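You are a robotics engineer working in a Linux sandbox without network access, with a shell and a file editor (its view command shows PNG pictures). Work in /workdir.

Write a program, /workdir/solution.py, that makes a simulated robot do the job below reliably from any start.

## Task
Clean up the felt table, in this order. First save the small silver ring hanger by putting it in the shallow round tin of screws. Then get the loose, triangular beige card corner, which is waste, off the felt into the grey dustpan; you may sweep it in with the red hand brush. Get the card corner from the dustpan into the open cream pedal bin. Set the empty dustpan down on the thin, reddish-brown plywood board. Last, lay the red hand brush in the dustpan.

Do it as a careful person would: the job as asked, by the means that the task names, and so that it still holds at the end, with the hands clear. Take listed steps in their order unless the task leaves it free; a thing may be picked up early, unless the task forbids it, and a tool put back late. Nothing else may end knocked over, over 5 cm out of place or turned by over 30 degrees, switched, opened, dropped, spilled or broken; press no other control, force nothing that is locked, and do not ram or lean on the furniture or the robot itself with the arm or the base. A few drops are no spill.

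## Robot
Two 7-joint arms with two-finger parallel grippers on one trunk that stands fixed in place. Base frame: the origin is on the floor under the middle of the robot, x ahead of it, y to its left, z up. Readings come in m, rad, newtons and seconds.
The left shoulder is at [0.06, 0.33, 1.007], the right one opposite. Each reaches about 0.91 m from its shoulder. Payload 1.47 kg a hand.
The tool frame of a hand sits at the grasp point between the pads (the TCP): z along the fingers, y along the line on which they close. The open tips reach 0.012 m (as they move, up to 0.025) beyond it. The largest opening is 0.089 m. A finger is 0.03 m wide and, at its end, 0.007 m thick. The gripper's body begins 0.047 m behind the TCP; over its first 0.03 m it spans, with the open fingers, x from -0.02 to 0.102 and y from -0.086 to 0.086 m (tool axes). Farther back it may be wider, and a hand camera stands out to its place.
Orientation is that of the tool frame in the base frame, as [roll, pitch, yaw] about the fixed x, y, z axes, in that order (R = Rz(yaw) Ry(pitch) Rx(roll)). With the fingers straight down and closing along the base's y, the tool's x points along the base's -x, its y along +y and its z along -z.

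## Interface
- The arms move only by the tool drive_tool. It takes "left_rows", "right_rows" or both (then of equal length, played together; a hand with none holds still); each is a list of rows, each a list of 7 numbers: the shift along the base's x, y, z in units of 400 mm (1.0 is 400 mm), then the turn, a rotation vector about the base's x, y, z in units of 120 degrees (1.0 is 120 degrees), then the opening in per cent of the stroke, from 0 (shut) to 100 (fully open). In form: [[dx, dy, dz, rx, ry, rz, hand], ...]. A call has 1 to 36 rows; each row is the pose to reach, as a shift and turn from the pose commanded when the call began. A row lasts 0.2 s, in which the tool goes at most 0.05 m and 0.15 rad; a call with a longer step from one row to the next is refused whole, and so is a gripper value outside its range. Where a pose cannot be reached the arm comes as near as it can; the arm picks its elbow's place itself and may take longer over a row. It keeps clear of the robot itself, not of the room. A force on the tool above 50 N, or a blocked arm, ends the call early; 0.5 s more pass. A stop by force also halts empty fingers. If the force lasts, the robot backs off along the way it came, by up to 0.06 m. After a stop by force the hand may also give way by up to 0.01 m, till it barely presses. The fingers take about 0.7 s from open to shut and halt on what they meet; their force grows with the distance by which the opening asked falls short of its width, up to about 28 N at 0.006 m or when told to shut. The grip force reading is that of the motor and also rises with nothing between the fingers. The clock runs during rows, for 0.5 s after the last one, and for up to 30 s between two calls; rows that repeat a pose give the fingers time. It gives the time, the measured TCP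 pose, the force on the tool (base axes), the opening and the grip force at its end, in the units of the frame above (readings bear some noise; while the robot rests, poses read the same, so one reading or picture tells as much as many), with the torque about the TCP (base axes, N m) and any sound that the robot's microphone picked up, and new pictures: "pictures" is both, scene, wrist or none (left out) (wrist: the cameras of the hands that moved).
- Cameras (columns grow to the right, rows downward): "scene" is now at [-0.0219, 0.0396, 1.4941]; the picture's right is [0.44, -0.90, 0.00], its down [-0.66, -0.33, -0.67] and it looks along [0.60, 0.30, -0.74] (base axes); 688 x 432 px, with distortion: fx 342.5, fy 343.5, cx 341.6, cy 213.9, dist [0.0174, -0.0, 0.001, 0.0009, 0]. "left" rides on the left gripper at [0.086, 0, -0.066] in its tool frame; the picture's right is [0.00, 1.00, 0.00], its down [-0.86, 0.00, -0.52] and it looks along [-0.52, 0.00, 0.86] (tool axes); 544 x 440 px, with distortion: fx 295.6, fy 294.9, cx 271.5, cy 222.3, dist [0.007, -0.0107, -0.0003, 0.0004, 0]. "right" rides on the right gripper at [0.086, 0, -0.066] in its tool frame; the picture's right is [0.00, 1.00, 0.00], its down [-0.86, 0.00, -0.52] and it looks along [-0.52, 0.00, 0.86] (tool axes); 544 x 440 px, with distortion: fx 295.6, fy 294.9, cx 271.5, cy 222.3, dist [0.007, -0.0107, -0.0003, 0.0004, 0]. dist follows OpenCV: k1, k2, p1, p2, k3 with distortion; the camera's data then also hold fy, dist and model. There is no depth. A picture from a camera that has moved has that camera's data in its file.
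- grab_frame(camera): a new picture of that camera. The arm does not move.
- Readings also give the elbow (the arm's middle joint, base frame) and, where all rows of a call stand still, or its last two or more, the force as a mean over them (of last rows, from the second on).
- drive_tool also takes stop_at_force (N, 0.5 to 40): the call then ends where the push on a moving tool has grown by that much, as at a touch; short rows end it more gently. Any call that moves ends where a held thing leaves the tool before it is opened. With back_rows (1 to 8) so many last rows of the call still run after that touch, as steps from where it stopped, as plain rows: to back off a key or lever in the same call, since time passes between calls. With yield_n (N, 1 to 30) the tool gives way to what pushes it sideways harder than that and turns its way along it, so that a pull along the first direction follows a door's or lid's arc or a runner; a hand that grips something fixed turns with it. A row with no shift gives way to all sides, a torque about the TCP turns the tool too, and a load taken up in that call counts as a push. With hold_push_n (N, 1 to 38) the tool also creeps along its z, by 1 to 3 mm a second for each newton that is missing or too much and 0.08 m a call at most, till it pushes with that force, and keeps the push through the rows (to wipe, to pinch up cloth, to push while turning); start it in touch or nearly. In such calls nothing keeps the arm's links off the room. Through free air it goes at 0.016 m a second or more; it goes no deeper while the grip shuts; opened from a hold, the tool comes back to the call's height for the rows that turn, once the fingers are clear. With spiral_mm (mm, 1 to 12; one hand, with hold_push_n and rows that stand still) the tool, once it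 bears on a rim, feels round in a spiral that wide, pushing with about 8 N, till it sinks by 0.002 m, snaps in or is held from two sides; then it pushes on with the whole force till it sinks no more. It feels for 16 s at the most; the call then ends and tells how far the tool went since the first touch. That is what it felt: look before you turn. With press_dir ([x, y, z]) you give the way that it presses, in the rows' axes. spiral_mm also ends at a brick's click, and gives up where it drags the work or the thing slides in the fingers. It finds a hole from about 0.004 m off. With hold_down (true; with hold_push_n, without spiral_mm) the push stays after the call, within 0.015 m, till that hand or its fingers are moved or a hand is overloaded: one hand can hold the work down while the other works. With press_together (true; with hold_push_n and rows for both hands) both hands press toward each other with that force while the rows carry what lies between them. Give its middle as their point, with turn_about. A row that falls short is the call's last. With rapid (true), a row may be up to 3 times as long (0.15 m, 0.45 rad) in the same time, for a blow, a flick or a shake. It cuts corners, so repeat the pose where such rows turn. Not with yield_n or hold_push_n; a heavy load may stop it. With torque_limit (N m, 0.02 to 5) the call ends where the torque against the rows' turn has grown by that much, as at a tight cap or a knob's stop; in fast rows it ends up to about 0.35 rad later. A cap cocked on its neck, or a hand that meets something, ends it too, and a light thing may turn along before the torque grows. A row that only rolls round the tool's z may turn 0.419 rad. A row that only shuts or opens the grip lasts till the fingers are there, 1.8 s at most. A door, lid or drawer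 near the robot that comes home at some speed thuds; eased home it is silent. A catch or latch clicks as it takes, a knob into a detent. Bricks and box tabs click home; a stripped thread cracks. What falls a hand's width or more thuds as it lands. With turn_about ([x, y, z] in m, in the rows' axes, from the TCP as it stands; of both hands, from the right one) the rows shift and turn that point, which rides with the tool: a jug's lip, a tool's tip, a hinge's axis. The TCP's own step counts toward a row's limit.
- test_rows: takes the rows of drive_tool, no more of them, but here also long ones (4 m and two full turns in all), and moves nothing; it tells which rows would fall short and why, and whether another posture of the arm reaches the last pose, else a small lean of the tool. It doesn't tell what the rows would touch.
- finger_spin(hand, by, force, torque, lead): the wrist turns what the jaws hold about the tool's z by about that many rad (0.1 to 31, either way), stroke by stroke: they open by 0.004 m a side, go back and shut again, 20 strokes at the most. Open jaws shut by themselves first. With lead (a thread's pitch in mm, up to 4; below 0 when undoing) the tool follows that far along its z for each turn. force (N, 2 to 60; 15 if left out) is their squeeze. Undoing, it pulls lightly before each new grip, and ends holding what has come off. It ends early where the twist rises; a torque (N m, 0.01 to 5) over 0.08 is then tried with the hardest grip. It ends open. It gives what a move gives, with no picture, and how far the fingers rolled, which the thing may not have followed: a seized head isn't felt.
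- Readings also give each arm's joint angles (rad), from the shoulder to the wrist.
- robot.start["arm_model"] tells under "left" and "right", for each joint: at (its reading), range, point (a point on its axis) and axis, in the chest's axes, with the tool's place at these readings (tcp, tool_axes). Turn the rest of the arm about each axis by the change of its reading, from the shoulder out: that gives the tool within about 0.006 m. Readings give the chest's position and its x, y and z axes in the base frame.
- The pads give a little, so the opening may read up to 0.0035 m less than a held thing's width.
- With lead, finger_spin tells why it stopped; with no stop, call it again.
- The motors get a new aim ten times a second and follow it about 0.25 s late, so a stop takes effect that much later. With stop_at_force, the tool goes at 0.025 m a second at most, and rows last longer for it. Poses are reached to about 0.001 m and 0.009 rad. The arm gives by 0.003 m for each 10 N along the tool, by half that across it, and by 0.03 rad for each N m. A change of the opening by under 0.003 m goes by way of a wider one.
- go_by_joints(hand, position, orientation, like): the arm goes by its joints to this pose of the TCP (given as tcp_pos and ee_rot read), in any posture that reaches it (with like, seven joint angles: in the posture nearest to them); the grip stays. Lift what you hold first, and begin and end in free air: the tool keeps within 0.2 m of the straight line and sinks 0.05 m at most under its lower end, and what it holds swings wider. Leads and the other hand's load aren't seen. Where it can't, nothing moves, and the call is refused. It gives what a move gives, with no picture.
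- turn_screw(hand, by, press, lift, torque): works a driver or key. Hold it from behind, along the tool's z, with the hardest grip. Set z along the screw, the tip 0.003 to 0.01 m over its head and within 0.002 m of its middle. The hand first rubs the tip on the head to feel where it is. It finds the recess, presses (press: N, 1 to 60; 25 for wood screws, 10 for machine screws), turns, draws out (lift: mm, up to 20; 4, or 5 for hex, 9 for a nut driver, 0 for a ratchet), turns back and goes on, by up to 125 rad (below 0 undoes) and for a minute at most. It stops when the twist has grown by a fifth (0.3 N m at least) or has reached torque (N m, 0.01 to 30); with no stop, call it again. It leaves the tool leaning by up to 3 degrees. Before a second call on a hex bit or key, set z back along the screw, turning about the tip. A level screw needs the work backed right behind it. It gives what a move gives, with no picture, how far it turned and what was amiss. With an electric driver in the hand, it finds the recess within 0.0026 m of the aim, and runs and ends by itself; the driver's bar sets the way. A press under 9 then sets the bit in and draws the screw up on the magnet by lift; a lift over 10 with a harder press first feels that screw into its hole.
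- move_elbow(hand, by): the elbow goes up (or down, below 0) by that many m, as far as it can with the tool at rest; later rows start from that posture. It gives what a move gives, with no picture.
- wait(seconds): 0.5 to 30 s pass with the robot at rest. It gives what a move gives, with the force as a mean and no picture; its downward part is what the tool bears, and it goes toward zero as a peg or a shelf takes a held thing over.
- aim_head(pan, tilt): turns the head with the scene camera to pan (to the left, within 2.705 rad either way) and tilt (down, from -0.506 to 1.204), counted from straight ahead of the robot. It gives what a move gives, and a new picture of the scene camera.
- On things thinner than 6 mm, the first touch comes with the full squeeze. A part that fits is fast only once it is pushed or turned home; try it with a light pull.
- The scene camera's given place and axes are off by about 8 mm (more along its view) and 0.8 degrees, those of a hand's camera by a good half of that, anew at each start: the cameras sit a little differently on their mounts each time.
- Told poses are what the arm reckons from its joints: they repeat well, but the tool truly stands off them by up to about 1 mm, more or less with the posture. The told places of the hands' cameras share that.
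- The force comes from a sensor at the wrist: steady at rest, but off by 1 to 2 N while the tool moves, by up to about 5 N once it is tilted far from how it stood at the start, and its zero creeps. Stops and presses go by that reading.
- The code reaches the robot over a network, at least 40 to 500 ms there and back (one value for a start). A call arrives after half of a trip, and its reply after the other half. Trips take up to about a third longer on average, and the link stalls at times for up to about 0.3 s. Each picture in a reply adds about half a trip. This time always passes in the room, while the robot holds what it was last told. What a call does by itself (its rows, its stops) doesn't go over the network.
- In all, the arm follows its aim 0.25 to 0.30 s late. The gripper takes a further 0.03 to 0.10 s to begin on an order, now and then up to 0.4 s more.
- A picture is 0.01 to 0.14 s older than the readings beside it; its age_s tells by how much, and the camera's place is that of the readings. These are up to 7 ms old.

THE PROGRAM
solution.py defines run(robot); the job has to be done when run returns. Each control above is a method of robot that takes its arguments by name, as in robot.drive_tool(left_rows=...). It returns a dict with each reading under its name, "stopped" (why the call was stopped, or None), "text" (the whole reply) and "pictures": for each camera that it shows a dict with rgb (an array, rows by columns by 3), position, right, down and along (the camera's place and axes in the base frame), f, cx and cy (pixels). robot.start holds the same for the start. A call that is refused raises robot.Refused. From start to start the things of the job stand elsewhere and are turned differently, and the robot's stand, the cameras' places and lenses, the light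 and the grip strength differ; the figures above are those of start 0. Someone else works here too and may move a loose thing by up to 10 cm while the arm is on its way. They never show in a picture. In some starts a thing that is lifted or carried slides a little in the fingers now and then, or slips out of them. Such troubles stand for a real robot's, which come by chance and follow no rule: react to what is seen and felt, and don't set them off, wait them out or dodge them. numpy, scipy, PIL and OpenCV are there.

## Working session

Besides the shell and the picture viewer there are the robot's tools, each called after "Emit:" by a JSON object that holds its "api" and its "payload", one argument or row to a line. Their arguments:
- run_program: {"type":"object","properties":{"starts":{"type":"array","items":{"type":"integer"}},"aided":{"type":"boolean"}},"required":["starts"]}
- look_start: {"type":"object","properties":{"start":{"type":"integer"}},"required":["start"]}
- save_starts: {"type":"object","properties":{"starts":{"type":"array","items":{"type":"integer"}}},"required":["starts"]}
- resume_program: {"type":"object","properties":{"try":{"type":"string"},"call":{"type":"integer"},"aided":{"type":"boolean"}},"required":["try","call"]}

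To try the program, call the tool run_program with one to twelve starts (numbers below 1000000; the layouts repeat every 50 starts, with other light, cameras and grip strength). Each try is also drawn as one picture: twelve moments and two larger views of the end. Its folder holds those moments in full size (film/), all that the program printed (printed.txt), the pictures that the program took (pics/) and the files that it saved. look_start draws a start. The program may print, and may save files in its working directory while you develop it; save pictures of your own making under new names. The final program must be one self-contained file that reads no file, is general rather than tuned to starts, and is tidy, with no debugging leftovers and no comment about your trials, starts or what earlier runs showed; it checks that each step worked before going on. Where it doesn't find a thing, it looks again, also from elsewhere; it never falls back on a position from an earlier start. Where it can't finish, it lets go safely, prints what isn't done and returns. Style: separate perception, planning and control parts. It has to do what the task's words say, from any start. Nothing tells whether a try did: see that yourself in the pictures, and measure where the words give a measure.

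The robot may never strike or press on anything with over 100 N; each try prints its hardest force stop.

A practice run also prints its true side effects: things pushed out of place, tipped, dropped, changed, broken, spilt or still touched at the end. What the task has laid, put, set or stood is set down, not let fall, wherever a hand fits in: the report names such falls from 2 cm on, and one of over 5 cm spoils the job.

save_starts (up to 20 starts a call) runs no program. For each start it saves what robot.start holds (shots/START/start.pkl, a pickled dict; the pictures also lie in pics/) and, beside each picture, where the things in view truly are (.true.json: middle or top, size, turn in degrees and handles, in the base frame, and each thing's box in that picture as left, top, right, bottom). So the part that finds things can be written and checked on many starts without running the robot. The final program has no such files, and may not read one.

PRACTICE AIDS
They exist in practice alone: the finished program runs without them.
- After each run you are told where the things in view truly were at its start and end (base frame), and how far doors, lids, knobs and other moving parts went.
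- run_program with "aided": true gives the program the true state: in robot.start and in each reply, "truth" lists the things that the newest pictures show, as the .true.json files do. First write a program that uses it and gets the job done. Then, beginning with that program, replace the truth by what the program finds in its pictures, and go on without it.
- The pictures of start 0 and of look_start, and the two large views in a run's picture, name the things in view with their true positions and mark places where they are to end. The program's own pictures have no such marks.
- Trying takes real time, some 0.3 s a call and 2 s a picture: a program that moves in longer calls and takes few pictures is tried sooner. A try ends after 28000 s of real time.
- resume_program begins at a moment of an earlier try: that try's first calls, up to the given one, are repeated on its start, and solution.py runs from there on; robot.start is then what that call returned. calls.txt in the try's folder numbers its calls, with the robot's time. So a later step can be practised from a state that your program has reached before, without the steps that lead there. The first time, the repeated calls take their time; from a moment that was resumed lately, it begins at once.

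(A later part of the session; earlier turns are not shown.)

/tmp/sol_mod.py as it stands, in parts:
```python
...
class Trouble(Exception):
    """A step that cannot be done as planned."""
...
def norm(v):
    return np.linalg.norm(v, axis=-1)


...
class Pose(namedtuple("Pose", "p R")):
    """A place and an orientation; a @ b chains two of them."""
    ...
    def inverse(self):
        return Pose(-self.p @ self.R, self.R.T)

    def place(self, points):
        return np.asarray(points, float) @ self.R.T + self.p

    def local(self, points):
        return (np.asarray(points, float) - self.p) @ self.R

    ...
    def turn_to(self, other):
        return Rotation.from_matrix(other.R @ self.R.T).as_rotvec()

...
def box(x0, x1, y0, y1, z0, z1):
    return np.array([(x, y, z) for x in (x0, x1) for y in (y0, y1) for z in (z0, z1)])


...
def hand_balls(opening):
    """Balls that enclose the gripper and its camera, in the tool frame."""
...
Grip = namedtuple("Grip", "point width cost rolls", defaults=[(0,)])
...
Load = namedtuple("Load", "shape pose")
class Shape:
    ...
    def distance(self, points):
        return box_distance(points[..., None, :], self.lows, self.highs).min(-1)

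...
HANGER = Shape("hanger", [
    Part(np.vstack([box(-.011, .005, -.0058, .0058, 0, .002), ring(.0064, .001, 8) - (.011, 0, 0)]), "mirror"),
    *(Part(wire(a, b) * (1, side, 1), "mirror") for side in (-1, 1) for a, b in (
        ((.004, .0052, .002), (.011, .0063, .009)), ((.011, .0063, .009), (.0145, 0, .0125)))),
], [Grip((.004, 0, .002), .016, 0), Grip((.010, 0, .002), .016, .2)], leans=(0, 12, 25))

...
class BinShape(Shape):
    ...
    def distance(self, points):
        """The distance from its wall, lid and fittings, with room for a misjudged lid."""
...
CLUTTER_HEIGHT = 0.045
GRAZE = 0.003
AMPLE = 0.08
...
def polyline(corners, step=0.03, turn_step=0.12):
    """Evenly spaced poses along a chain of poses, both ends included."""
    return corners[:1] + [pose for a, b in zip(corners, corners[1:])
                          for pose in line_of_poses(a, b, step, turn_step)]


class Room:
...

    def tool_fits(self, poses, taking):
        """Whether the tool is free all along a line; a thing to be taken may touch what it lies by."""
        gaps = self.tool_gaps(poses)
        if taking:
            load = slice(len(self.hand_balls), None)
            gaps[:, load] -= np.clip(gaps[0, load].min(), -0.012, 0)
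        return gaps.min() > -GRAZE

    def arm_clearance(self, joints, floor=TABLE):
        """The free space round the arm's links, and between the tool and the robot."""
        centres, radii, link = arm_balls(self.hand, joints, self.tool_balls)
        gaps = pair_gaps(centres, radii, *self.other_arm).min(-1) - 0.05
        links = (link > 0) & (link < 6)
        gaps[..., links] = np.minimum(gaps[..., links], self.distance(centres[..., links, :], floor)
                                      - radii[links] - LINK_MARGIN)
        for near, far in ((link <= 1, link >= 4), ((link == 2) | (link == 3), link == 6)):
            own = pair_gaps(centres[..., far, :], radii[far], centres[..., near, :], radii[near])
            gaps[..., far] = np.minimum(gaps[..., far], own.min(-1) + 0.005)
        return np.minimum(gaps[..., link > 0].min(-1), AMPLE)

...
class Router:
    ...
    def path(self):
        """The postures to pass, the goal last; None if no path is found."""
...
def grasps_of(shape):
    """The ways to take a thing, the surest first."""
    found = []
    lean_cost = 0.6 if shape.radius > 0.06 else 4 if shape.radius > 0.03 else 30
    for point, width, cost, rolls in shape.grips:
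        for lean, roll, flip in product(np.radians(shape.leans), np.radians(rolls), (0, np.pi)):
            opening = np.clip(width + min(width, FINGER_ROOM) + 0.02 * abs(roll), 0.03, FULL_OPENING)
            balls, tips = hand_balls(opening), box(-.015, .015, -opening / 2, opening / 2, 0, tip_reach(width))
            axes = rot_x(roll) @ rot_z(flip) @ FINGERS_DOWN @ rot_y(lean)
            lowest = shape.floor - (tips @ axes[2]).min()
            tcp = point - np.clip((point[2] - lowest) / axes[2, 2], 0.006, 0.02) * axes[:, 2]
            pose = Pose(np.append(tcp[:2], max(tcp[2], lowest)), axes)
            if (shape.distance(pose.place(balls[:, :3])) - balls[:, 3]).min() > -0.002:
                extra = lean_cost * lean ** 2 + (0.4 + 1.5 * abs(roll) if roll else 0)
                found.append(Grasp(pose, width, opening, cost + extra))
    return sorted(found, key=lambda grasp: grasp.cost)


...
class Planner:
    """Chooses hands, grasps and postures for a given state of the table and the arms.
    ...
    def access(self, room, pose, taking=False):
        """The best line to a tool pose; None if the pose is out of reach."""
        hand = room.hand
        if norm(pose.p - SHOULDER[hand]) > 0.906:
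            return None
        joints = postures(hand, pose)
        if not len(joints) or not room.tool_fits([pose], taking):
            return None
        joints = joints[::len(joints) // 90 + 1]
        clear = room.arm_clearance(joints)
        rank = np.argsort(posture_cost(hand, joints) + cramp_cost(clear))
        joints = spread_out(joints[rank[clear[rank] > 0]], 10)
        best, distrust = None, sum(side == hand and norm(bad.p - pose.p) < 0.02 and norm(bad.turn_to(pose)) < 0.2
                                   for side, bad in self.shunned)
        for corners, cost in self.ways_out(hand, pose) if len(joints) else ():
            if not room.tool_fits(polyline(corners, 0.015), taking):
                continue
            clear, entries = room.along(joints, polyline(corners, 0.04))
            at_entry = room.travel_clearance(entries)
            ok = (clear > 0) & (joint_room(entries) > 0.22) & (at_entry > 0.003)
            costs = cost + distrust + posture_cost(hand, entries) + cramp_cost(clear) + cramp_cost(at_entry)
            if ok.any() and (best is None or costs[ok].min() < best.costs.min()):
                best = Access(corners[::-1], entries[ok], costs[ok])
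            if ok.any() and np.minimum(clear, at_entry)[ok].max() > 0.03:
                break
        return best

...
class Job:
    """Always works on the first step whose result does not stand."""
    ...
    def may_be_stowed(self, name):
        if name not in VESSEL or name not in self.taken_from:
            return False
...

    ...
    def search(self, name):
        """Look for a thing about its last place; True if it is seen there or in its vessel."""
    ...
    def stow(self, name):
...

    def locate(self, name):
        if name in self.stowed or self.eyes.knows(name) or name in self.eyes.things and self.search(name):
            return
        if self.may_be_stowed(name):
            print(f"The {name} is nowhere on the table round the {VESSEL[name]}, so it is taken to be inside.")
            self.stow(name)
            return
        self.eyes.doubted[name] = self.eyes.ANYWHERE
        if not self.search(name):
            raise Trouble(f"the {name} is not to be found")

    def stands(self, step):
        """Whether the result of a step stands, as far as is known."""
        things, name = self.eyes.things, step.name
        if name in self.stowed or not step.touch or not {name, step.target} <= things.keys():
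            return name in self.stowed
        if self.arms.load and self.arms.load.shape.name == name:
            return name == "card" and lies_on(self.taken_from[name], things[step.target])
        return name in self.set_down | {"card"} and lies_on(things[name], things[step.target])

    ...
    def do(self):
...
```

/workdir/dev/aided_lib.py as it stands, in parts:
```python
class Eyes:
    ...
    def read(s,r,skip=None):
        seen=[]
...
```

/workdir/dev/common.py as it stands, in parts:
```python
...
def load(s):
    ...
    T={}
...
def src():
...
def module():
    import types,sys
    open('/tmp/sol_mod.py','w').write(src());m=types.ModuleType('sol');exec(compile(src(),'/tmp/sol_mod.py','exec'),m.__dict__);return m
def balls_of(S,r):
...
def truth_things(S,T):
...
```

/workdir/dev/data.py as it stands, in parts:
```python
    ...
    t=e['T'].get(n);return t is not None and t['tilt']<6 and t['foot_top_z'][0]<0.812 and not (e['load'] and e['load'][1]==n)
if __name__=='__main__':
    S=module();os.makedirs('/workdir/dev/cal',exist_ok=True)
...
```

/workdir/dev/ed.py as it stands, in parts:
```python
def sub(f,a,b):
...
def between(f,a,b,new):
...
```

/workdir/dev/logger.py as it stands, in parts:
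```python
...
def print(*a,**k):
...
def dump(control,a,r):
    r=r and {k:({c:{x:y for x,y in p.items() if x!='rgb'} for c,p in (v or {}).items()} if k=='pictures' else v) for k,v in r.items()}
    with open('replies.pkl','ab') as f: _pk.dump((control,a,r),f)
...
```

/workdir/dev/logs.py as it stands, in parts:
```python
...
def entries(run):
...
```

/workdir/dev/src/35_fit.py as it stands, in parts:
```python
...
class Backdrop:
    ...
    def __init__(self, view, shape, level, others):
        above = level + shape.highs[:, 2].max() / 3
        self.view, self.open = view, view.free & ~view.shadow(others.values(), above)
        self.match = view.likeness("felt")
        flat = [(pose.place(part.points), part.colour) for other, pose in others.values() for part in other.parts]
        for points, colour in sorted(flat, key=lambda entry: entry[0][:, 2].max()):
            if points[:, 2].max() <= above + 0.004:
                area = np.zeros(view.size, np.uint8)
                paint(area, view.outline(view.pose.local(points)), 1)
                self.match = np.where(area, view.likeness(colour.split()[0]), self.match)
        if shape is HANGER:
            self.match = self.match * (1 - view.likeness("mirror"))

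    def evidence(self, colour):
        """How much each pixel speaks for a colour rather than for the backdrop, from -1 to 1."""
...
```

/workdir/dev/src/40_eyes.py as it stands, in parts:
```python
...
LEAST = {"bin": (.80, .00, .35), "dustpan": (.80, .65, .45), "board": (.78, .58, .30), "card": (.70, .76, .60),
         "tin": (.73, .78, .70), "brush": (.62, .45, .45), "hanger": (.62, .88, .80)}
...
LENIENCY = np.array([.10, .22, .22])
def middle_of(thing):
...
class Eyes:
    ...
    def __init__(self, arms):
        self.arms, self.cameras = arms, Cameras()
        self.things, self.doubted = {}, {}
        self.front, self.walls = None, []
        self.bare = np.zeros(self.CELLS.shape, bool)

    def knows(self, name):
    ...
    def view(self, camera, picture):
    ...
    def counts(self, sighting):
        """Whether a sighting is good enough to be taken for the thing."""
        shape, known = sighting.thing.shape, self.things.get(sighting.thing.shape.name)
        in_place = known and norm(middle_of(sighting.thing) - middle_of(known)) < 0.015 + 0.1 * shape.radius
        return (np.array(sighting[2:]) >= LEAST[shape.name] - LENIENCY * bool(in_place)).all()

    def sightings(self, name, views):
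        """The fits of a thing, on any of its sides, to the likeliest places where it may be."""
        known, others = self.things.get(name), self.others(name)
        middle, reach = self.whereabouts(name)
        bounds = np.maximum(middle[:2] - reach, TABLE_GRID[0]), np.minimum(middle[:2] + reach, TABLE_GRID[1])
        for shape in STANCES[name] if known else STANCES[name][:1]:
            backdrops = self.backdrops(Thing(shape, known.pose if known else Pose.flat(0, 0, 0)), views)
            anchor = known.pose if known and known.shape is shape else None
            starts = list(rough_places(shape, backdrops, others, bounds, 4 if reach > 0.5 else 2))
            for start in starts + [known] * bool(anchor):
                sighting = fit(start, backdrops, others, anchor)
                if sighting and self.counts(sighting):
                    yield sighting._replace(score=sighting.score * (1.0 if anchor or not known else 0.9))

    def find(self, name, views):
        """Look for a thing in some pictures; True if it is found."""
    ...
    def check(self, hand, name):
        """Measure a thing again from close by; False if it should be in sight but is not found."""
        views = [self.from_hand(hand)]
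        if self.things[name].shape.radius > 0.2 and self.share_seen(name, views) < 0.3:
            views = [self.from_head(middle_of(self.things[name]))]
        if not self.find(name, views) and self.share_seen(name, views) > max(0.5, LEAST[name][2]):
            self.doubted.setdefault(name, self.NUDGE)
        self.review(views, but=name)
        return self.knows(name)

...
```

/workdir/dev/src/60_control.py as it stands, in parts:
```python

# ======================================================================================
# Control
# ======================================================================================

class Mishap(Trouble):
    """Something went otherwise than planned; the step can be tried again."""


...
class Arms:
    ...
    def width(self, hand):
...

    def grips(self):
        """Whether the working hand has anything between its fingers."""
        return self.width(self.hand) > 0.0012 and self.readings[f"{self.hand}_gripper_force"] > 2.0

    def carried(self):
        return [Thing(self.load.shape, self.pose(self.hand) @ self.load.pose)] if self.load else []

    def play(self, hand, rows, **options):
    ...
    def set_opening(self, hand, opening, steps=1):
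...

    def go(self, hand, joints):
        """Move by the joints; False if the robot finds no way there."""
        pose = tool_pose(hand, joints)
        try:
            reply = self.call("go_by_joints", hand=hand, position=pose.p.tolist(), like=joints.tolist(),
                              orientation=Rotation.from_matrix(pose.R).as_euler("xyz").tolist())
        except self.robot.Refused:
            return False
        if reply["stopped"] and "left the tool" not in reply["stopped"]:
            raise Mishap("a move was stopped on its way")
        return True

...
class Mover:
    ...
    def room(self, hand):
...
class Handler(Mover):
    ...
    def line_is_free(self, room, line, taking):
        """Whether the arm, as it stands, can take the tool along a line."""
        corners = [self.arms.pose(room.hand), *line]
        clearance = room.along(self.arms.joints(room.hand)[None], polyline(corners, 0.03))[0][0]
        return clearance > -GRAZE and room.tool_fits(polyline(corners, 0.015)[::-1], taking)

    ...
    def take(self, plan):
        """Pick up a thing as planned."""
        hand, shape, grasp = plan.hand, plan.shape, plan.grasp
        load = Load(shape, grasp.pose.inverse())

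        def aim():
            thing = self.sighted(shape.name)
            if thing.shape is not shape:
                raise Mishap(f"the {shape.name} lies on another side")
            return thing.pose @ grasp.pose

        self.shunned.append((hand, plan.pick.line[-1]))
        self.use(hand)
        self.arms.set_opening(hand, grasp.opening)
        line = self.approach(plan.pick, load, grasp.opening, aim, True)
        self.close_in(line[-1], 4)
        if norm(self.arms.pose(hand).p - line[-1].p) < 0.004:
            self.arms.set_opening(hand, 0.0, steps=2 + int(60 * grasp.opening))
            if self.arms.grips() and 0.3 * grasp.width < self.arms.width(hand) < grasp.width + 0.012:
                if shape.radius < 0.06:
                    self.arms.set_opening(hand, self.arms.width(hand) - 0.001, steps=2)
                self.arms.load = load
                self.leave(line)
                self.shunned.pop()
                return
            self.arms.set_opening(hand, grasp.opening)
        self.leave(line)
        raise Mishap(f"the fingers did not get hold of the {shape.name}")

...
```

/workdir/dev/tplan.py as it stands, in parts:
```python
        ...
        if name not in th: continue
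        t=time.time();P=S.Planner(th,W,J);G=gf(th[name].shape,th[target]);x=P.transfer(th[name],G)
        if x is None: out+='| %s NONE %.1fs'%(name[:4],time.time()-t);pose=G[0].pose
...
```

```bash
cd /workdir; grep -v "grab_\|aim_h" runs/018_start3/log.txt | sed -n 30,75p | cut -c1-220; echo ......; grep -B9 -A1 "card slipped" runs/018_start2/log.txt | head -34 | cut -c1-220
```

```text
 20   34.2 go_by l p[0.495 0.38  0.944] w0.0316 g0 F[-0.1 -0.3  0. ] 
 21   35.6 go_by l p[0.495 0.38  0.944] w0.0316 g0 F[ 0.  -0.2  0.1] 
  find hanger 0/0
 23   37.5 drive l p[0.497 0.38  0.869] w0.0316 g0 F[-0.2 -0.1  0. ] 
  find hanger 0/0
 25   40.1 drive l p[0.497 0.38  0.829] w0.0316 g0 F[-0.1 -0.2  0.1] 
 26   41.7 drive l p[0.497 0.38  0.829] w0.0152 g26 F[ 0.  -0.2  0.1]  [hanger (0.489, 0.38, 0.807, -1.0, 0) rel[0.004 0.    0.023]]
 27   43.2 drive l p[0.497 0.38  0.829] w0.0152 g2 F[-0.1 -0.2  0.1]  [hanger (0.489, 0.38, 0.807, -1.0, 2) rel[0.004 0.    0.023]]
 28   45.0 drive l p[0.497 0.379 0.945] w0.0152 g2 F[-0.4 -0.2  0. ]  [hanger (0.489, 0.379, 0.922, -1.0, 2) rel[ 0.003 -0.     0.024]]
>> Trying again: the hanger slipped out of the fingers.
===== look hanger None
  find hanger NO
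  find hanger NO
  vantage [0.48  0.381 0.8  ] 0.26 left 0.1s
 31   48.7 drive l p[0.497 0.379 0.944] w0.0888 g0 F[-0.1 -0.1  0.2]  SOUND ['heard: thud'] [hanger (0.518, 0.37, 0.801, 155.0, 156) rel[-0.05  -0.01   0.136]]
 32   50.0 go_by l p[0.5   0.367 0.955] w0.0888 g0 F[-0.1  0.   0. ] 
 33   51.4 go_by l p[0.506 0.353 0.968] w0.0888 g0 F[0.1 0.3 0.4] 
  find hanger NO
  vantage [0.43  0.298 0.8  ] 0.26 left 0.1s
 35   52.8 drive l p[0.506 0.353 0.968] w0.0888 g0 F[-0.1  0.2  0.4] 
 36   54.2 go_by l p[0.454 0.237 0.96 ] w0.0888 g0 F[0.1 0.6 0.3] 
  find hanger 2/-2
  transfer left c1.6 g0.0 x0.01 lean 12 roll 0 0.1s
===== take hanger None
 38   56.0 drive l p[0.454 0.237 0.96 ] w0.0316 g0 F[-0.3  0.7  0.4] 
 39   57.4 go_by l p[0.468 0.255 0.956] w0.0316 g0 F[-0.1  0.3  0.2] 
 40   58.8 go_by l p[0.48  0.274 0.953] w0.0316 g0 F[-0.3  0.4  0.1] 
 41   60.2 go_by l p[0.491 0.295 0.952] w0.0316 g0 F[0.1 0.1 0.2] 
 42   61.6 go_by l p[0.5   0.319 0.949] w0.0316 g0 F[ 0.   0.1 -0.3] 
 43   62.9 go_by l p[0.506 0.344 0.947] w0.0316 g0 F[ 0.5 -0.3 -0.1] 
 44   64.3 go_by l p[0.51  0.373 0.944] w0.0316 g0 F[ 0.3 -0.4 -0.1] 
  find hanger 2/-5
 46   66.2 drive l p[0.511 0.372 0.868] w0.0316 g0 F[ 0.6 -0.3 -0.5] 
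  find hanger 2/-2
 48   68.8 drive l p[0.512 0.371 0.83 ] w0.0316 g0 F[ 0.3 -0.1 -0.1] 
 49   75.2 drive l p[0.512 0.371 0.832] w0.0068 g6 F[-1.4 -0.7  5.7]  [hanger (0.521, 0.366, 0.803, 125.0, 141) rel[0.004 0.001 0.031]]
 50   77.4 drive l p[0.512 0.371 0.833] w0.0060 g0 F[ 0.3 -0.1 -0.1]  [hanger (0.521, 0.366, 0.803, 123.0, 141) rel[0.004 0.    0.032]]
 51   79.2 drive l p[0.511 0.372 0.941] w0.0060 g0 F[ 0.5  0.  -0.2]  [hanger (0.52, 0.365, 0.801, 139.0, 156) rel[-0.019  0.001  0.139]]
>> Trying again: the hanger slipped out of the fingers.
===== look hanger None
  find hanger 3/-4
  transfer left c0.4 g0.0 x0.01 lean 0 roll 0 0.0s
===== take hanger None
 53   80.7 drive l p[0.511 0.372 0.94 ] w0.0320 g0 F[ 0.3 -0.2 -0.2] 
 54   81.9 go_by l p[0.512 0.37  0.941] w0.0320 g0 F[0.2 0.  0.1] 
  find hanger 3/-4
......
 46    0.0 grab_ left
  find card 1/2
 47   68.3 drive l p[ 0.388 -0.046  0.866] w0.0640 g0 F[0.2 0.1 0. ] 
 48    0.0 grab_ left
  find card 1/1
 49   71.2 drive l p[ 0.386 -0.046  0.825] w0.0640 g0 F[0.1 0.1 0.3] 
 50   73.2 drive l p[ 0.386 -0.046  0.825] w0.0413 g27 F[0.  0.  0.3] 
 51   74.4 drive l p[ 0.386 -0.046  0.825] w0.0410 g1 F[0.  0.  0.3] 
 52   76.3 drive l p[ 0.387 -0.046  0.94 ] w0.0410 g1 F[ 0.   0.  -0.3]  [card (0.402, -0.036, 0.928, -10.0, 0) rel[ 0.    -0.019  0.012]]
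>> Trying again: the card slipped out of the fingers.
===== look card None
--
 67    0.0 grab_ right
  find card 3/-1
 68   99.5 drive r p[ 0.392 -0.046  0.865] w0.0640 g0 F[-0.1  0.2  0.4] 
 69    0.0 grab_ right
  find card 3/-1
 70  102.6 drive r p[ 0.39  -0.046  0.825] w0.0640 g0 F[ 0.3 -0.1 -0.1] 
 71  104.8 drive r p[ 0.39  -0.046  0.825] w0.0406 g27 F[0.4 0.1 0.5] 
 72  106.1 drive r p[ 0.39  -0.046  0.825] w0.0410 g2 F[ 0.1 -0.1  0.1] 
 73  107.9 drive r p[ 0.391 -0.046  0.941] w0.0410 g2 F[-0.1  0.  -0.1]  [card (0.404, -0.034, 0.929, -9.0, 1) rel[0.002 0.017 0.012]]
>> Trying again: the card slipped out of the fingers.
===== look card None
--
 88    0.0 grab_ right
  find card 5/0
 89  128.8 drive r p[ 0.398 -0.035  0.866] w0.0640 g0 F[ 0.  -0.3  0.5] 
 90    0.0 grab_ right
  find card 4/1
 91  131.8 drive r p[ 0.397 -0.035  0.824] w0.0640 g0 F[ 0.1 -0.1  0.5] 
 92  133.8 drive r p[ 0.397 -0.035  0.825] w0.0410 g26 F[ 0.2 -0.3  0.3]  [card (0.412, -0.026, 0.814, -7.0, 0) rel[ 0.002 -0.017  0.011]]
 93  135.1 drive r p[ 0.397 -0.035  0.825] w0.0410 g2 F[-0.1 -0.2  0. ] 
 94  137.0 drive r p[ 0.397 -0.034  0.94 ] w0.0410 g2 F[ 0.3 -0.4 -0.3]  [card (0.412, -0.025, 0.929, -7.0, 0) rel[ 0.002 -0.018  0.011]]
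>> Trying again: the card slipped out of the fingers.
```

```bash
cd /workdir; grep -v "grab_\|aim_h\|go_by.*\] $" runs/018_start3/log.txt | sed -n 50,128p | cut -c1-200 | grep -v "=====\|transfer"; cd dev; python3 pv.py 018_start3 hanger 3 .9 24 37 45 47 52 55
```

```text
 53   80.7 drive l p[0.511 0.372 0.94 ] w0.0320 g0 F[ 0.3 -0.2 -0.2] 
  find hanger 3/-4
 56   83.8 drive l p[0.512 0.369 0.866] w0.0320 g0 F[ 0.  -0.1 -0.2] 
  find hanger 8/179
 58   85.6 drive l p[0.512 0.369 0.942] w0.0320 g0 F[ 0.1  0.3 -0.2] 
>> Trying again: something has moved.
 59   86.5 drive l p[0.512 0.369 0.942] w0.0320 g0 F[ 0.2 -0.1 -0.2] 
  find hanger 3/-4
 68   97.5 drive l p[0.531 0.352 0.942] w0.0320 g0 F[ 0.1 -0.3  0. ] 
>> Trying again: something has moved.
 69   98.4 drive l p[0.531 0.352 0.941] w0.0320 g0 F[ 0.1 -0.2 -0.1] 
  find hanger 3/-4
 72  101.3 drive l p[0.512 0.37  0.867] w0.0320 g0 F[-0.1  0.2  0. ] 
  find hanger 7/-4
 74  103.2 drive l p[0.516 0.365 0.942] w0.0320 g0 F[0.4 0.3 0.1] 
>> Trying again: the way down is not free.
 75  104.1 drive l p[0.516 0.365 0.942] w0.0320 g0 F[ 0.3  0.1 -0.2] 
  find hanger 3/-4
 84  115.9 drive l p[0.514 0.367 0.869] w0.0320 g0 F[ 0.3 -0.9  0.2] 
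  find hanger 3/-4
 86  118.6 drive l p[0.514 0.368 0.829] w0.0320 g0 F[ 0.2 -0.3  0.1] 
 87  125.2 drive l p[0.515 0.37  0.833] w0.0064 g11 F[-2.5  1.2  9.3]  [hanger (0.521, 0.366, 0.803, 165.0, 145) rel[ 0.    -0.001  0.031]]
 88  127.4 drive l p[0.516 0.369 0.835] w0.0060 g0 F[ 0.1 -0.5 -0.1]  [hanger (0.521, 0.367, 0.801, 159.0, 158) rel[-0.002 -0.002  0.034]]
 89  129.2 drive l p[0.513 0.367 0.938] w0.0060 g0 F[ 0.1 -0.3 -0.3]  [hanger (0.521, 0.367, 0.801, 165.0, 156) rel[-0.024 -0.006  0.135]]
>> Trying again: the hanger slipped out of the fingers.
  find hanger 2/0
 91  131.0 drive l p[0.513 0.367 0.938] w0.0320 g0 F[ 0.1 -0.2 -0.2] 
  find hanger 2/-3
 95  135.2 drive l p[0.518 0.367 0.866] w0.0320 g0 F[ 0.3 -0.3  0. ] 
  find hanger 2/-3
 97  137.9 drive l p[0.517 0.366 0.827] w0.0320 g0 F[ 0.2 -0.3  0.1] 
 98  139.7 drive l p[0.517 0.366 0.827] w0.0152 g25 F[ 0.  -0.2  0.1]  [hanger (0.521, 0.366, 0.802, 164.0, 159) rel[ 0.004 -0.001  0.025]]
 99  141.2 drive l p[0.517 0.366 0.827] w0.0152 g2 F[ 0.1 -0.1  0.2]  [hanger (0.522, 0.368, 0.803, 176.0, 145) rel[ 0.004 -0.003  0.024]]
100  143.0 drive l p[0.517 0.367 0.941] w0.0152 g2 F[-0.2  0.1 -0.1]  [hanger (0.522, 0.368, 0.918, 176.0, 145) rel[ 0.004 -0.003  0.023]]
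101  144.4 go_by l p[0.557 0.256 0.94 ] w0.0152 g2 F[ 0.3 -0.1  0.2]  [hanger (0.561, 0.255, 0.916, 132.0, 142) rel[ 0.004 -0.003  0.024]]
>> Trying again: the hanger slipped out of the fingers.
  find hanger NO
  find hanger NO
  vantage [0.561 0.259 0.8  ] 0.26 left 0.3s
104  148.2 drive l p[0.556 0.257 0.94 ] w0.0888 g0 F[ 0.2 -0.1 -0.1]  SOUND ['heard: thud'] [hanger (0.574, 0.242, 0.801, 113.0, 156) rel[ 0.025 -0.009  0.138]]
  find hanger 1/-2
108  152.6 drive l p[0.544 0.311 0.964] w0.0316 g0 F[-0.1 -0.5 -0.3] 
  find hanger 4/-2
112  157.2 drive l p[0.571 0.242 0.867] w0.0316 g0 F[ 0.1 -0.4  0.7] 
  find hanger 2/-2
114  159.8 drive l p[0.571 0.243 0.826] w0.0316 g0 F[-0.3 -0.3  0.1] 
115  161.5 drive l p[0.572 0.243 0.826] w0.0152 g26 F[ 0.  -0.1 -0.1]  [hanger (0.572, 0.241, 0.802, 110.0, 156) rel[0.002 0.    0.024]]
116  162.7 drive l p[0.572 0.243 0.826] w0.0140 g0 F[ 0.1 -0.2 -0.1]  [hanger (0.576, 0.242, 0.805, 127.0, 129) rel[ 0.003 -0.004  0.021]]
117  164.6 drive l p[0.571 0.244 0.941] w0.0140 g0 F[ 0.1 -0.1 -0.3]  [hanger (0.578, 0.243, 0.801, 117.0, 156) rel[ 0.004 -0.006  0.14 ]]
>> Trying again: the hanger slipped out of the fingers.
  find hanger 3/-3
119  166.2 drive l p[0.571 0.244 0.941] w0.0320 g0 F[ 0.2  0.  -0.3] 
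  find hanger 2/-3
128  178.0 drive l p[0.575 0.246 0.865] w0.0320 g0 F[-0.1 -0.4  0.2] 
  find hanger 3/-3
130  180.7 drive l p[0.576 0.244 0.827] w0.0320 g0 F[ 0.4 -0.1  0.1] 
131  183.1 drive l p[0.577 0.244 0.827] w0.0152 g28 F[0.8 0.3 2.2]  [hanger (0.577, 0.245, 0.802, 120.0, 157) rel[0.001 0.001 0.025]]
132  184.5 drive l p[0.576 0.244 0.827] w0.0152 g3 F[ 0.5  0.  -0.2]  [hanger (0.577, 0.245, 0.801, 122.0, 157) rel[0.001 0.001 0.026]]
133  186.4 drive l p[0.577 0.243 0.942] w0.0152 g3 F[ 0.2 -0.3 -0.2]  [hanger (0.578, 0.244, 0.917, 121.0, 157) rel[0.    0.001 0.025]]
134  187.8 go_by l p[0.579 0.162 0.944] w0.0152 g2 F[ 0.8 -0.5  0.3]  [hanger (0.58, 0.162, 0.919, 83.0, 157) rel[0.001 0.001 0.025]]
135  189.1 go_by l p[0.567 0.079 0.947] w0.0152 g2 F[ 0.5 -0.1 -0.2]  [hanger (0.568, 0.078, 0.922, 45.0, 157) rel[0.    0.002 0.025]]
```

View /workdir/view/a.png

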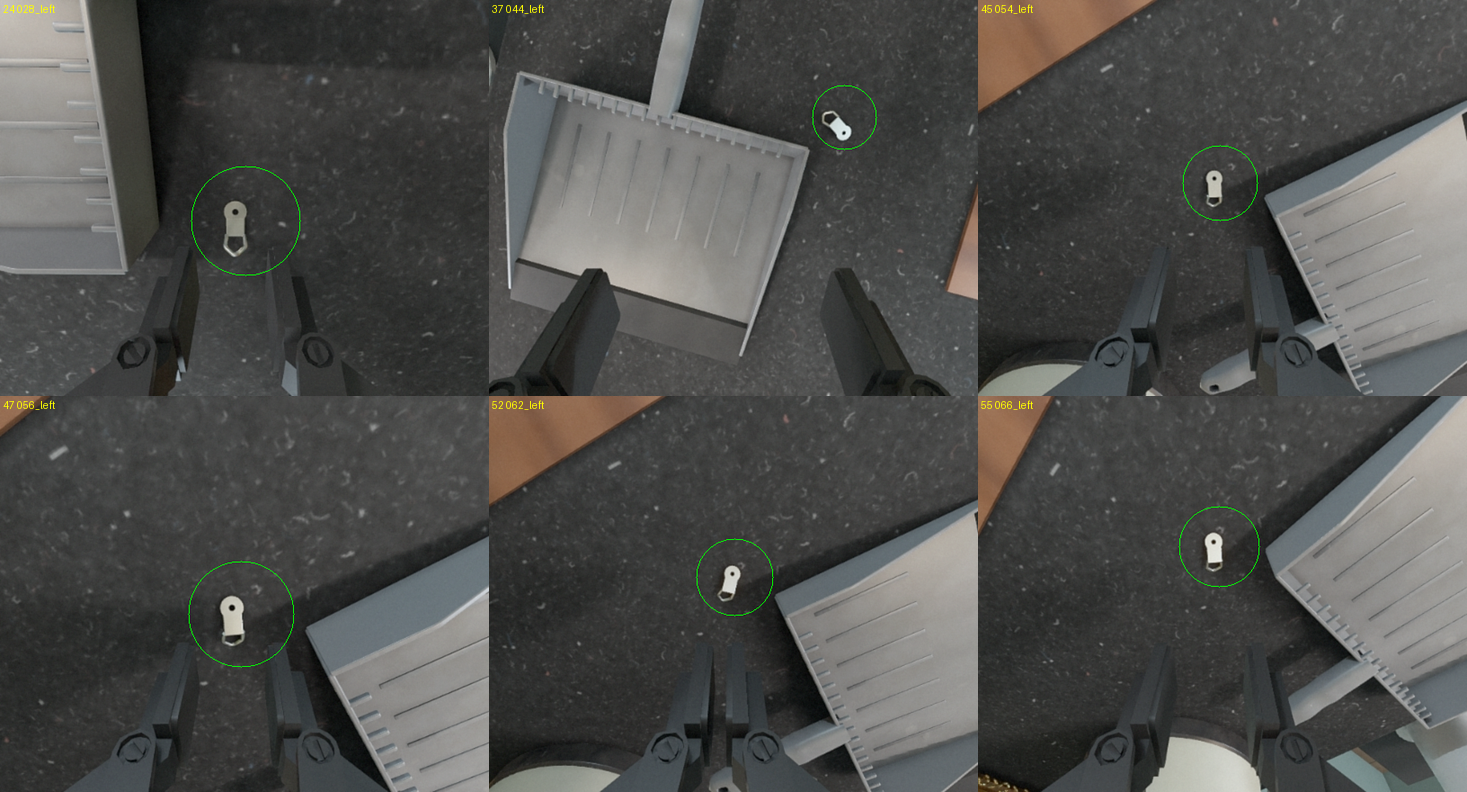

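```bash
cd /workdir/dev; python3 - <<'E'
from ed import *
sub('20','[Grip((.004, 0, .002), .016, 0), Grip((.010, 0, .002), .016, .2)], leans=(0, 12, 25))','[Grip((.004, 0, .002), .015, 0), Grip((.010, 0, .002), .015, .2)], leans=(0, 12, 25), floor=0.0005)')
sub('50','''            pose = Pose(np.append(tcp[:2], max(tcp[2], lowest)), axes)
''','''            if shape is HANGER:
                tcp = tcp + 0.008 * np.sign(np.round(axes[2, 0], 3)) * axes[:, 0]
            pose = Pose(np.append(tcp[:2], max(tcp[2], lowest)), axes)
''')
sub('50','''    def tool_fits(self, poses, taking):''','''    def tool_fits(self, poses, taking, graze=GRAZE):''')
sub('50','return gaps.min() > -GRAZE','return gaps.min() > -graze')
sub('50','GRAZE = 0.003','GRAZE = 0.0025')
sub('50','cost + distrust + posture','cost + 0.6 * distrust + posture')
sub('60','return clearance > -GRAZE and room.tool_fits(polyline(corners, 0.015)[::-1], taking)','return clearance > -2 * GRAZE and room.tool_fits(polyline(corners, 0.015)[::-1], taking, 2 * GRAZE)')
between('60','    def grips(self):','    def carried','')
sub('60','''    def go(self, hand, joints):''','''    def grips(self):
        """Whether the working hand holds anything; a slack grip is tightened to make sure."""
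        if self.opening[self.hand] > 0 and self.readings[f"{self.hand}_gripper_force"] < 4:
            self.set_opening(self.hand, 0.0, steps=2)
        return self.width(self.hand) > 0.0012

    def go(self, hand, joints):''')
sub('60','''                if shape.radius < 0.06:
                    self.arms.set_opening(hand, self.arms.width(hand) - 0.001, steps=2)
''','')
sub('60','''            self.arms.set_opening(hand, 0.0, steps=2 + int(60 * grasp.opening))
''','''            shut = grasp.width - LIGHT_SQUEEZE if shape is HANGER else 0.0
            self.arms.set_opening(hand, shut, steps=2 + int(60 * grasp.opening))
''')
sub('60','''class Mishap(''','''LIGHT_SQUEEZE = 0.0025


class Mishap(''')
sub('60','''# ======================================================================================

LIGHT''','''# ======================================================================================

LIGHT''')
# eyes
sub('40','''                if sighting and self.counts(sighting):
                    yield sighting._replace(score=sighting.score * (1.0 if anchor or not known else 0.9))
''','''                if sighting and self.counts(sighting):
                    as_known = anchor and (name in self.doubted or norm(anchor.turn_to(sighting.thing.pose)) < 0.6)
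                    yield sighting._replace(score=sighting.score * (1.0 if as_known else 0.88))
''')
sub('40','''        return (np.array(sighting[2:]) >= LEAST[shape.name] - LENIENCY * bool(in_place)).all()
''','''        return (np.array(sighting[2:]) >= LEAST[shape.name] - LENIENCY * bool(in_place)).all()

    def is_mirage(self, sighting, views):
        """Whether a thing seen from afar lies where a close look has already found nothing."""
        thing = sighting.thing
        return not any(view.close for view in views) and any(
            name == thing.shape.name and norm(place - middle_of(thing)) < 0.02 for name, place in self.missed)
''')
sub('40','if sighting and self.counts(sighting):\n                    as_known','if sighting and self.counts(sighting) and not self.is_mirage(sighting, views):\n                    as_known')
sub('40','self.things, self.doubted = {}, {}','self.things, self.doubted, self.missed = {}, {}, []')
sub('40','''            self.doubted.setdefault(name, self.NUDGE)
''','''            self.doubted.setdefault(name, self.NUDGE)
            self.missed += [(name, middle_of(self.things[name]))] * (name == "hanger")
''')
between('70','    def locate(self, name):','    def stands','''    def locate(self, name):
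        """Make sure where a thing is. One let go in its vessel and not seen outside counts as inside."""
        if name in self.stowed or self.eyes.knows(name) or name in self.eyes.things and self.search(name):
            return
        if name in self.set_down and self.may_be_stowed(name):
            self.stow(name)
            return
        self.eyes.doubted[name] = self.eyes.ANYWHERE
        if not self.search(name):
            raise Trouble(f"the {name} is not to be found")

''')
E
cat > /tmp/t.py <<'E'
import sys;sys.path.insert(0,'/workdir/dev')
from common import *
S=module();np.set_printoptions(precision=4,suppress=True,linewidth=200)
for g in S.grasps_of(S.HANGER): 
    tips=g.pose.place(S.box(-.015,.015,0,0,.025,.025));print(g.pose.p,round(g.cost,2),g.opening,tips[tips[:,2].argmin()])
for s in (1,2,3,4,5):
    d,T=load(s);th=truth_things(S,T);J={h:np.array(d[h+'_joint angles']) for h in S.HANDS};P=S.Planner(th,[],(np.array([1,0,0]),.1),J)
    print(s,th['dustpan'].pose.local(th['hanger'].pose.p),[round(P.room('left',g.opening,S.Load(S.HANGER,g.pose.inverse())).distance((th['hanger'].pose@g.pose).place(S.hand_balls(g.opening)[:,:3]),0).__sub__(S.hand_balls(g.opening)[:,3]).min(),4) for g in S.grasps_of(S.HANGER)[:4]])
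E
python3 /tmp/t.py
```

```text
[0.004  0.     0.0258] 0.0 0.03 [0.019  0.     0.0008]
[0.004  0.     0.0258] 0.0 0.03 [-0.011   0.      0.0008]
[0.01   0.     0.0258] 0.2 0.03 [0.025  0.     0.0008]
[0.01   0.     0.0258] 0.2 0.03 [-0.005   0.      0.0008]
[0.0003 0.     0.0284] 1.32 0.03 [0.0098 0.     0.0008]
[ 0.0077 -0.      0.0284] 1.32 0.03 [-0.0018  0.      0.0008]
[0.0063 0.     0.0284] 1.52 0.03 [0.0158 0.     0.0008]
[ 0.0137 -0.      0.0284] 1.52 0.03 [0.0042 0.     0.0008]
[0.0052 0.     0.0298] 5.71 0.03 [0.0082 0.     0.0008]
[0.0028 0.     0.0298] 5.71 0.03 [-0.0002  0.      0.0008]
[0.0112 0.     0.0298] 5.91 0.03 [0.0142 0.     0.0008]
[0.0088 0.     0.0298] 5.91 0.03 [0.0058 0.     0.0008]
1 [-0.092  0.119  0.   ] [np.float64(-0.0035), np.float64(-0.0035), np.float64(-0.0019), np.float64(-0.0019)]
2 [-0.093  0.119  0.   ] [np.float64(-0.003), np.float64(-0.003), np.float64(-0.0015), np.float64(-0.0015)]
3 [-0.092  0.119  0.   ] [np.float64(-0.0035), np.float64(-0.0035), np.float64(-0.0019), np.float64(-0.0019)]
4 [-0.092  0.119  0.   ] [np.float64(-0.0035), np.float64(-0.0035), np.float64(-0.0019), np.float64(-0.0019)]
5 [-0.092  0.119  0.   ] [np.float64(-0.0035), np.float64(-0.0035), np.float64(-0.0019), np.float64(-0.0019)]
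```

```bash
cd /workdir/dev; python3 - <<'E'
from ed import *
sub('20','[Grip((.004, 0, .002), .015, 0), Grip((.010, 0, .002), .015, .2)], leans','[Grip((.006, y, .002), .015, 25 * abs(y)) for y in (0, .004, -.004)], leans')
sub('50','''    def arm_clearance(self''','''    def hand_gap(self, pose):
        """The free space between the hand and the things round it."""
        return (self.distance(pose.place(self.hand_balls[:, :3]), 0) - self.hand_balls[:, 3]).min()

    def arm_clearance(self''')
sub('50','''        best, distrust = None, sum(side == hand and norm(bad.p - pose.p) < 0.02 and norm(bad.turn_to(pose)) < 0.2
                                   for side, bad in self.shunned)
''','''        failures = sum(side == hand and norm(bad.p - pose.p) < 0.02 and norm(bad.turn_to(pose)) < 0.2
                       for side, bad in self.shunned)
        best, risk = None, 0.6 * failures + 60 * max(0, 0.006 - room.hand_gap(pose))
''')
sub('50','cost + 0.6 * distrust + posture','cost + risk + posture')
E
cat > replay.py <<'E'
"replay.py RUN: feeds the logged replies of a run to the present source, as long as the kinds of calls agree"
import sys,os;sys.path.insert(0,'/workdir/dev')
from common import *; from logs import entries
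class Diverged(BaseException): pass
def replies(run):
    out=[];pics=[e['file'] for e in entries(run)]
    with open(f'/workdir/runs/{run}/replies.pkl','rb') as f:
        for _ in range(5000):
            try: out.append(pickle.load(f))
            except EOFError: break
    for c,a,r in out:
        for p in ((r or {}).get('pictures') or {}).values(): p['file']=pics.pop(0)
    return out
class Robot:
    class Refused(Exception): pass
    def __init__(s,run,stop=10**9): s.R=replies(run);s.k=0;s.stop=stop;s.start=s.full(s.R[0][2])
    def full(s,r):
        for p in (r.get('pictures') or {}).values(): p['rgb']=cv2.imread(p['file'])[...,::-1].copy()
        return r
    def __getattr__(s,name):
        def f(**a):
            s.k+=1
            if s.k>=min(len(s.R),s.stop) or s.R[s.k][0]!=name: raise Diverged(s.k,name)
            if s.R[s.k][2] is None: raise s.Refused('as logged')
            return s.full(s.R[s.k][2])
        return f
def replay(run,stop=10**9,log=False):
    "the module and the job as they stand when call number `stop` is asked for"
    import types
    text=src()+(open('/workdir/dev/logger.py').read() if log else '');open('/tmp/sol_mod.py','w').write(text);S=types.ModuleType('sol');exec(compile(text,'/tmp/sol_mod.py','exec'),S.__dict__)
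    os.makedirs('/tmp/rp',exist_ok=True);os.chdir('/tmp/rp');robot=Robot(run,stop);job=S.Job(robot)
    try: job.do()
    except Diverged as e: print('stopped at',e.args)
    except S.Trouble as e: print('TROUBLE',e)
    return S,job
if __name__=='__main__': replay(sys.argv[1],log=True)
E
sed -i 's/P=S.Planner(th,W,J)/P=S.Planner(th,W,front,J)/; s/    out=.%2d .%s/    out="%2d "%s;pan=th["dustpan"].pose;front=(pan.R[:,1],pan.p@pan.R[:,1]-.205)/' tplan.py; export OMP_NUM_THREADS=1; timeout 550 python3 tplan.py $(seq 0 19) > /tmp/a.txt & timeout 550 python3 tplan.py $(seq 20 39) > /tmp/b.txt; wait; cat /tmp/a.txt /tmp/b.txt
```

```text
 0 | hang l c3.3 g0.5 l12 0s| card l c0.5 g0.0 l 0 0s| card l c0.5 g0.1 l 0 1s| dust l c2.3 g0.7 l30 1s| brus NONE 0.3s
 1 | hang l c1.3 g0.0 l 0 0s| card l c0.5 g0.0 l 0 0s| card l c0.6 g0.0 l 0 0s| dust l c0.4 g0.0 l 0 0s| brus l c1.8 g0.3 l45 x0.03 s0 0s
 2 | hang l c1.3 g0.0 l 0 0s| card l c0.3 g0.0 l 0 0s| card l c0.6 g0.0 l 0 0s| dust l c0.6 g0.0 l 0 1s| brus l c2.5 g0.4 l37 x0.04 s22 1s
 3 | hang l c1.3 g0.0 l 0 0s| card r c0.4 g0.0 l 0 0s| card l c0.6 g0.0 l 0 1s| dust l c0.7 g0.0 l30 1s| brus l c1.4 g0.3 l45 x0.04 s0 0s
 4 | hang l c1.4 g0.0 l 0 0s| card r c0.7 g0.0 l15 0s| card l c0.6 g0.0 l 0 0s| dust l c0.5 g0.0 l15 0s| brus l c1.8 g0.3 l12 x0.04 s12 1s
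 5 | hang l c1.4 g0.0 l 0 0s| card r c0.5 g0.0 l 0 1s| card l c0.9 g0.0 l 0 1s| dust l c0.5 g0.0 l 0 0s| brus l c1.3 g0.3 l45 x0.03 s0 0s
 6 | hang l c1.7 g0.0 l 0 0s| card l c0.4 g0.0 l 0 0s| card l c0.6 g0.0 l 0 0s| dust l c0.5 g0.0 l 0 0s| brus l c1.2 g0.3 l15 x0.04 s0 0s
 7 | hang l c1.4 g0.0 l 0 0s| card l c0.5 g0.0 l 0 0s| card l c0.8 g0.0 l 0 1s| dust l c0.5 g0.0 l15 1s| brus l c1.8 g0.3 l12 x0.04 s-12 1s
 8 | hang l c1.4 g0.0 l 0 0s| card l c0.5 g0.0 l 0 0s| card l c0.5 g0.0 l 0 1s| dust l c0.6 g0.0 l 0 1s| brus l c3.8 g0.7 l61 x-0.04 s-60 2s
 9 | hang r c1.2 g0.0 l 0 0s| card r c0.4 g0.0 l 0 0s| card r c0.7 g0.1 l 0 2s| dust r c0.6 g0.0 l15 0s
10 | hang l c1.4 g0.0 l 0 0s| card l c0.6 g0.0 l 0 1s| card l c0.9 g0.0 l 0 2s| dust l c0.4 g0.0 l 0 0s| brus l c2.5 g0.3 l37 x0.08 s-22 1s
11 | hang l c1.3 g0.0 l 0 0s| card l c0.4 g0.0 l 0 0s| card l c0.5 g0.0 l 0 1s| dust l c0.4 g0.0 l 0 0s| brus l c1.9 g0.3 l26 x0.03 s-22 1s
12 | hang l c1.4 g0.0 l 0 0s| card l c0.4 g0.0 l 0 1s| card l c0.5 g0.0 l 0 1s| dust l c0.3 g0.0 l 0 0s| brus l c1.6 g0.3 l30 x0.07 s0 1s
13 | hang l c1.5 g0.0 l 0 0s| card l c0.3 g0.0 l 0 0s| card l c0.6 g0.0 l 0 1s| dust l c0.6 g0.0 l15 1s| brus l c1.9 g0.4 l12 x0.04 s12 2s
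14 | hang l c1.4 g0.0 l 0 0s| card l c0.7 g0.0 l 0 0s| card l c0.9 g0.1 l 0 2s| dust l c0.5 g0.0 l15 0s| brus l c2.2 g0.5 l58 x0.08 s0 1s
15 | hang NONE 0.2s| card r c0.4 g0.0 l 0 0s| card l c0.5 g0.1 l 0 1s| dust l c2.1 g0.7 l30 2s| brus l c3.2 g0.6 l41 x0.08 s-30 3s
16 | hang l c1.4 g0.0 l 0 0s| card l c0.5 g0.0 l 0 1s| card l c0.9 g0.0 l 0 2s| dust l c0.3 g0.0 l 0 0s| brus l c2.7 g0.4 l30 x0.07 s-30 2s
17 | hang l c1.4 g0.0 l 0 0s| card l c0.5 g0.0 l 0 1s| card l c0.8 g0.0 l 0 1s| dust l c0.5 g0.0 l15 1s| brus l c4.4 g0.3 l41 x0.11 s-30 1s
18 | hang l c1.2 g0.0 l 0 0s| card l c0.7 g0.0 l15 1s| card l c0.9 g0.1 l 0 2s| dust l c0.4 g0.0 l 0 0s
19 | hang l c1.2 g0.0 l 0 0s| card l c0.4 g0.0 l 0 0s| card l c0.8 g0.0 l 0 1s| dust l c0.3 g0.0 l 0 0s| brus l c0.7 g0.3 l 0 x0.04 s0 0s
20 | hang l c1.4 g0.0 l 0 0s| card r c0.6 g0.0 l 0 1s| card l c0.8 g0.0 l 0 1s| dust l c0.5 g0.0 l 0 0s| brus l c0.7 g0.3 l 0 x0.04 s0 0s
21 | hang l c1.3 g0.0 l 0 1s| card l c0.4 g0.0 l 0 0s| card l c0.5 g0.0 l 0 0s| dust l c0.4 g0.0 l 0 0s| brus l c1.7 g0.3 l30 x0.07 s0 1s
22 | hang l c1.4 g0.0 l 0 0s| card r c0.5 g0.0 l 0 1s| card l c1.0 g0.0 l 0 2s| dust l c0.6 g0.0 l15 1s| brus l c1.3 g0.5 l15 x-0.04 s0 0s
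23 | hang l c1.3 g0.0 l 0 0s| card r c0.6 g0.0 l 0 0s| card l c0.8 g0.0 l 0 1s| dust l c0.5 g0.0 l 0 0s| brus l c2.5 g0.4 l33 x0.08 s30 1s
24 | hang l c1.3 g0.0 l 0 0s| card r c0.6 g0.0 l 0 1s| card l c0.9 g0.0 l15 1s| dust l c0.4 g0.0 l 0 0s| brus l c0.8 g0.3 l 0 x0.04 s0 0s
25 | hang l c1.6 g0.0 l 0 0s| card r c0.9 g0.0 l15 1s| card l c1.0 g0.0 l 0 2s| dust l c0.5 g0.0 l 0 0s| brus l c1.4 g0.3 l15 x0.04 s0 1s
26 | hang l c1.3 g0.0 l 0 0s| card l c0.5 g0.0 l 0 1s| card l c0.6 g0.0 l 0 1s| dust l c0.5 g0.0 l 0 1s| brus l c3.4 g0.3 l47 x-0.04 s45 3s
27 | hang l c1.2 g0.0 l 0 0s| card l c0.9 g0.0 l15 1s| card l c1.2 g0.1 l15 4s| dust l c0.4 g0.0 l 0 0s| brus l c3.4 g0.6 l47 x-0.04 s-45 1s
28 | hang l c1.3 g0.0 l 0 0s| card r c0.5 g0.0 l 0 0s| card l c0.9 g0.0 l 0 2s| dust l c0.3 g0.0 l 0 0s| brus l c0.8 g0.3 l 0 x0.04 s0 0s
29 | hang l c1.2 g0.0 l 0 0s| card l c0.5 g0.0 l 0 0s| card l c0.6 g0.0 l 0 1s| dust l c0.4 g0.0 l 0 0s| brus l c1.9 g0.3 l 0 x0.07 s0 2s
30 | hang l c1.4 g0.0 l 0 0s| card l c0.4 g0.0 l 0 0s| card l c0.7 g0.0 l 0 1s| dust l c0.5 g0.0 l15 1s| brus l c0.8 g0.3 l 0 x0.04 s0 0s
31 | hang l c1.3 g0.0 l 0 0s| card l c0.6 g0.0 l 0 0s| card l c0.6 g0.0 l 0 1s| dust l c0.9 g0.0 l30 1s
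32 | hang l c1.5 g0.0 l 0 0s| card l c0.4 g0.0 l 0 0s| card l c0.7 g0.0 l 0 1s| dust l c0.4 g0.0 l 0 0s| brus l c3.6 g0.3 l41 x0.08 s-30 1s
33 | hang l c1.2 g0.0 l 0 0s| card l c0.6 g0.0 l 0 1s| card l c0.6 g0.0 l 0 1s| dust l c0.3 g0.0 l 0 0s| brus l c2.2 g0.4 l21 x-0.04 s-15 1s
34 | hang r c1.4 g0.0 l 0 1s| card r c1.0 g0.0 l15 1s| card l c0.7 g0.0 l 0 1s| dust l c0.4 g0.0 l15 1s| brus l c1.7 g0.6 l30 x0.07 s0 1s
35 | hang l c1.2 g0.0 l 0 0s| card r c0.5 g0.0 l 0 1s| card l c0.6 g0.0 l 0 1s| dust l c0.7 g0.0 l30 1s| brus l c3.7 g0.6 l61 x-0.04 s-60 1s
36 | hang l c1.3 g0.0 l 0 0s| card l c0.7 g0.0 l 0 1s| card l c0.6 g0.0 l 0 1s| dust l c0.4 g0.0 l 0 0s| brus l c1.1 g0.3 l15 x0.03 s0 0s
37 | hang l c1.2 g0.0 l 0 0s| card l c0.6 g0.0 l 0 1s| card l c0.8 g0.1 l 0 2s| dust l c0.5 g0.0 l15 1s| brus l c1.9 g0.6 l30 x0.03 s0 1s
38 | hang l c1.3 g0.0 l 0 0s| card l c0.8 g0.0 l 0 0s| card l c0.6 g0.1 l 0 1s| dust l c0.4 g0.0 l 0 0s| brus l c3.9 g0.4 l49 x0.08 s-22 2s
39 | hang l c1.3 g0.0 l 0 1s| card l c0.7 g0.0 l 0 1s| card l c0.6 g0.0 l 0 1s| dust l c0.4 g0.0 l15 0s| brus l c1.5 g0.5 l30 x0.03 s0 1s
```

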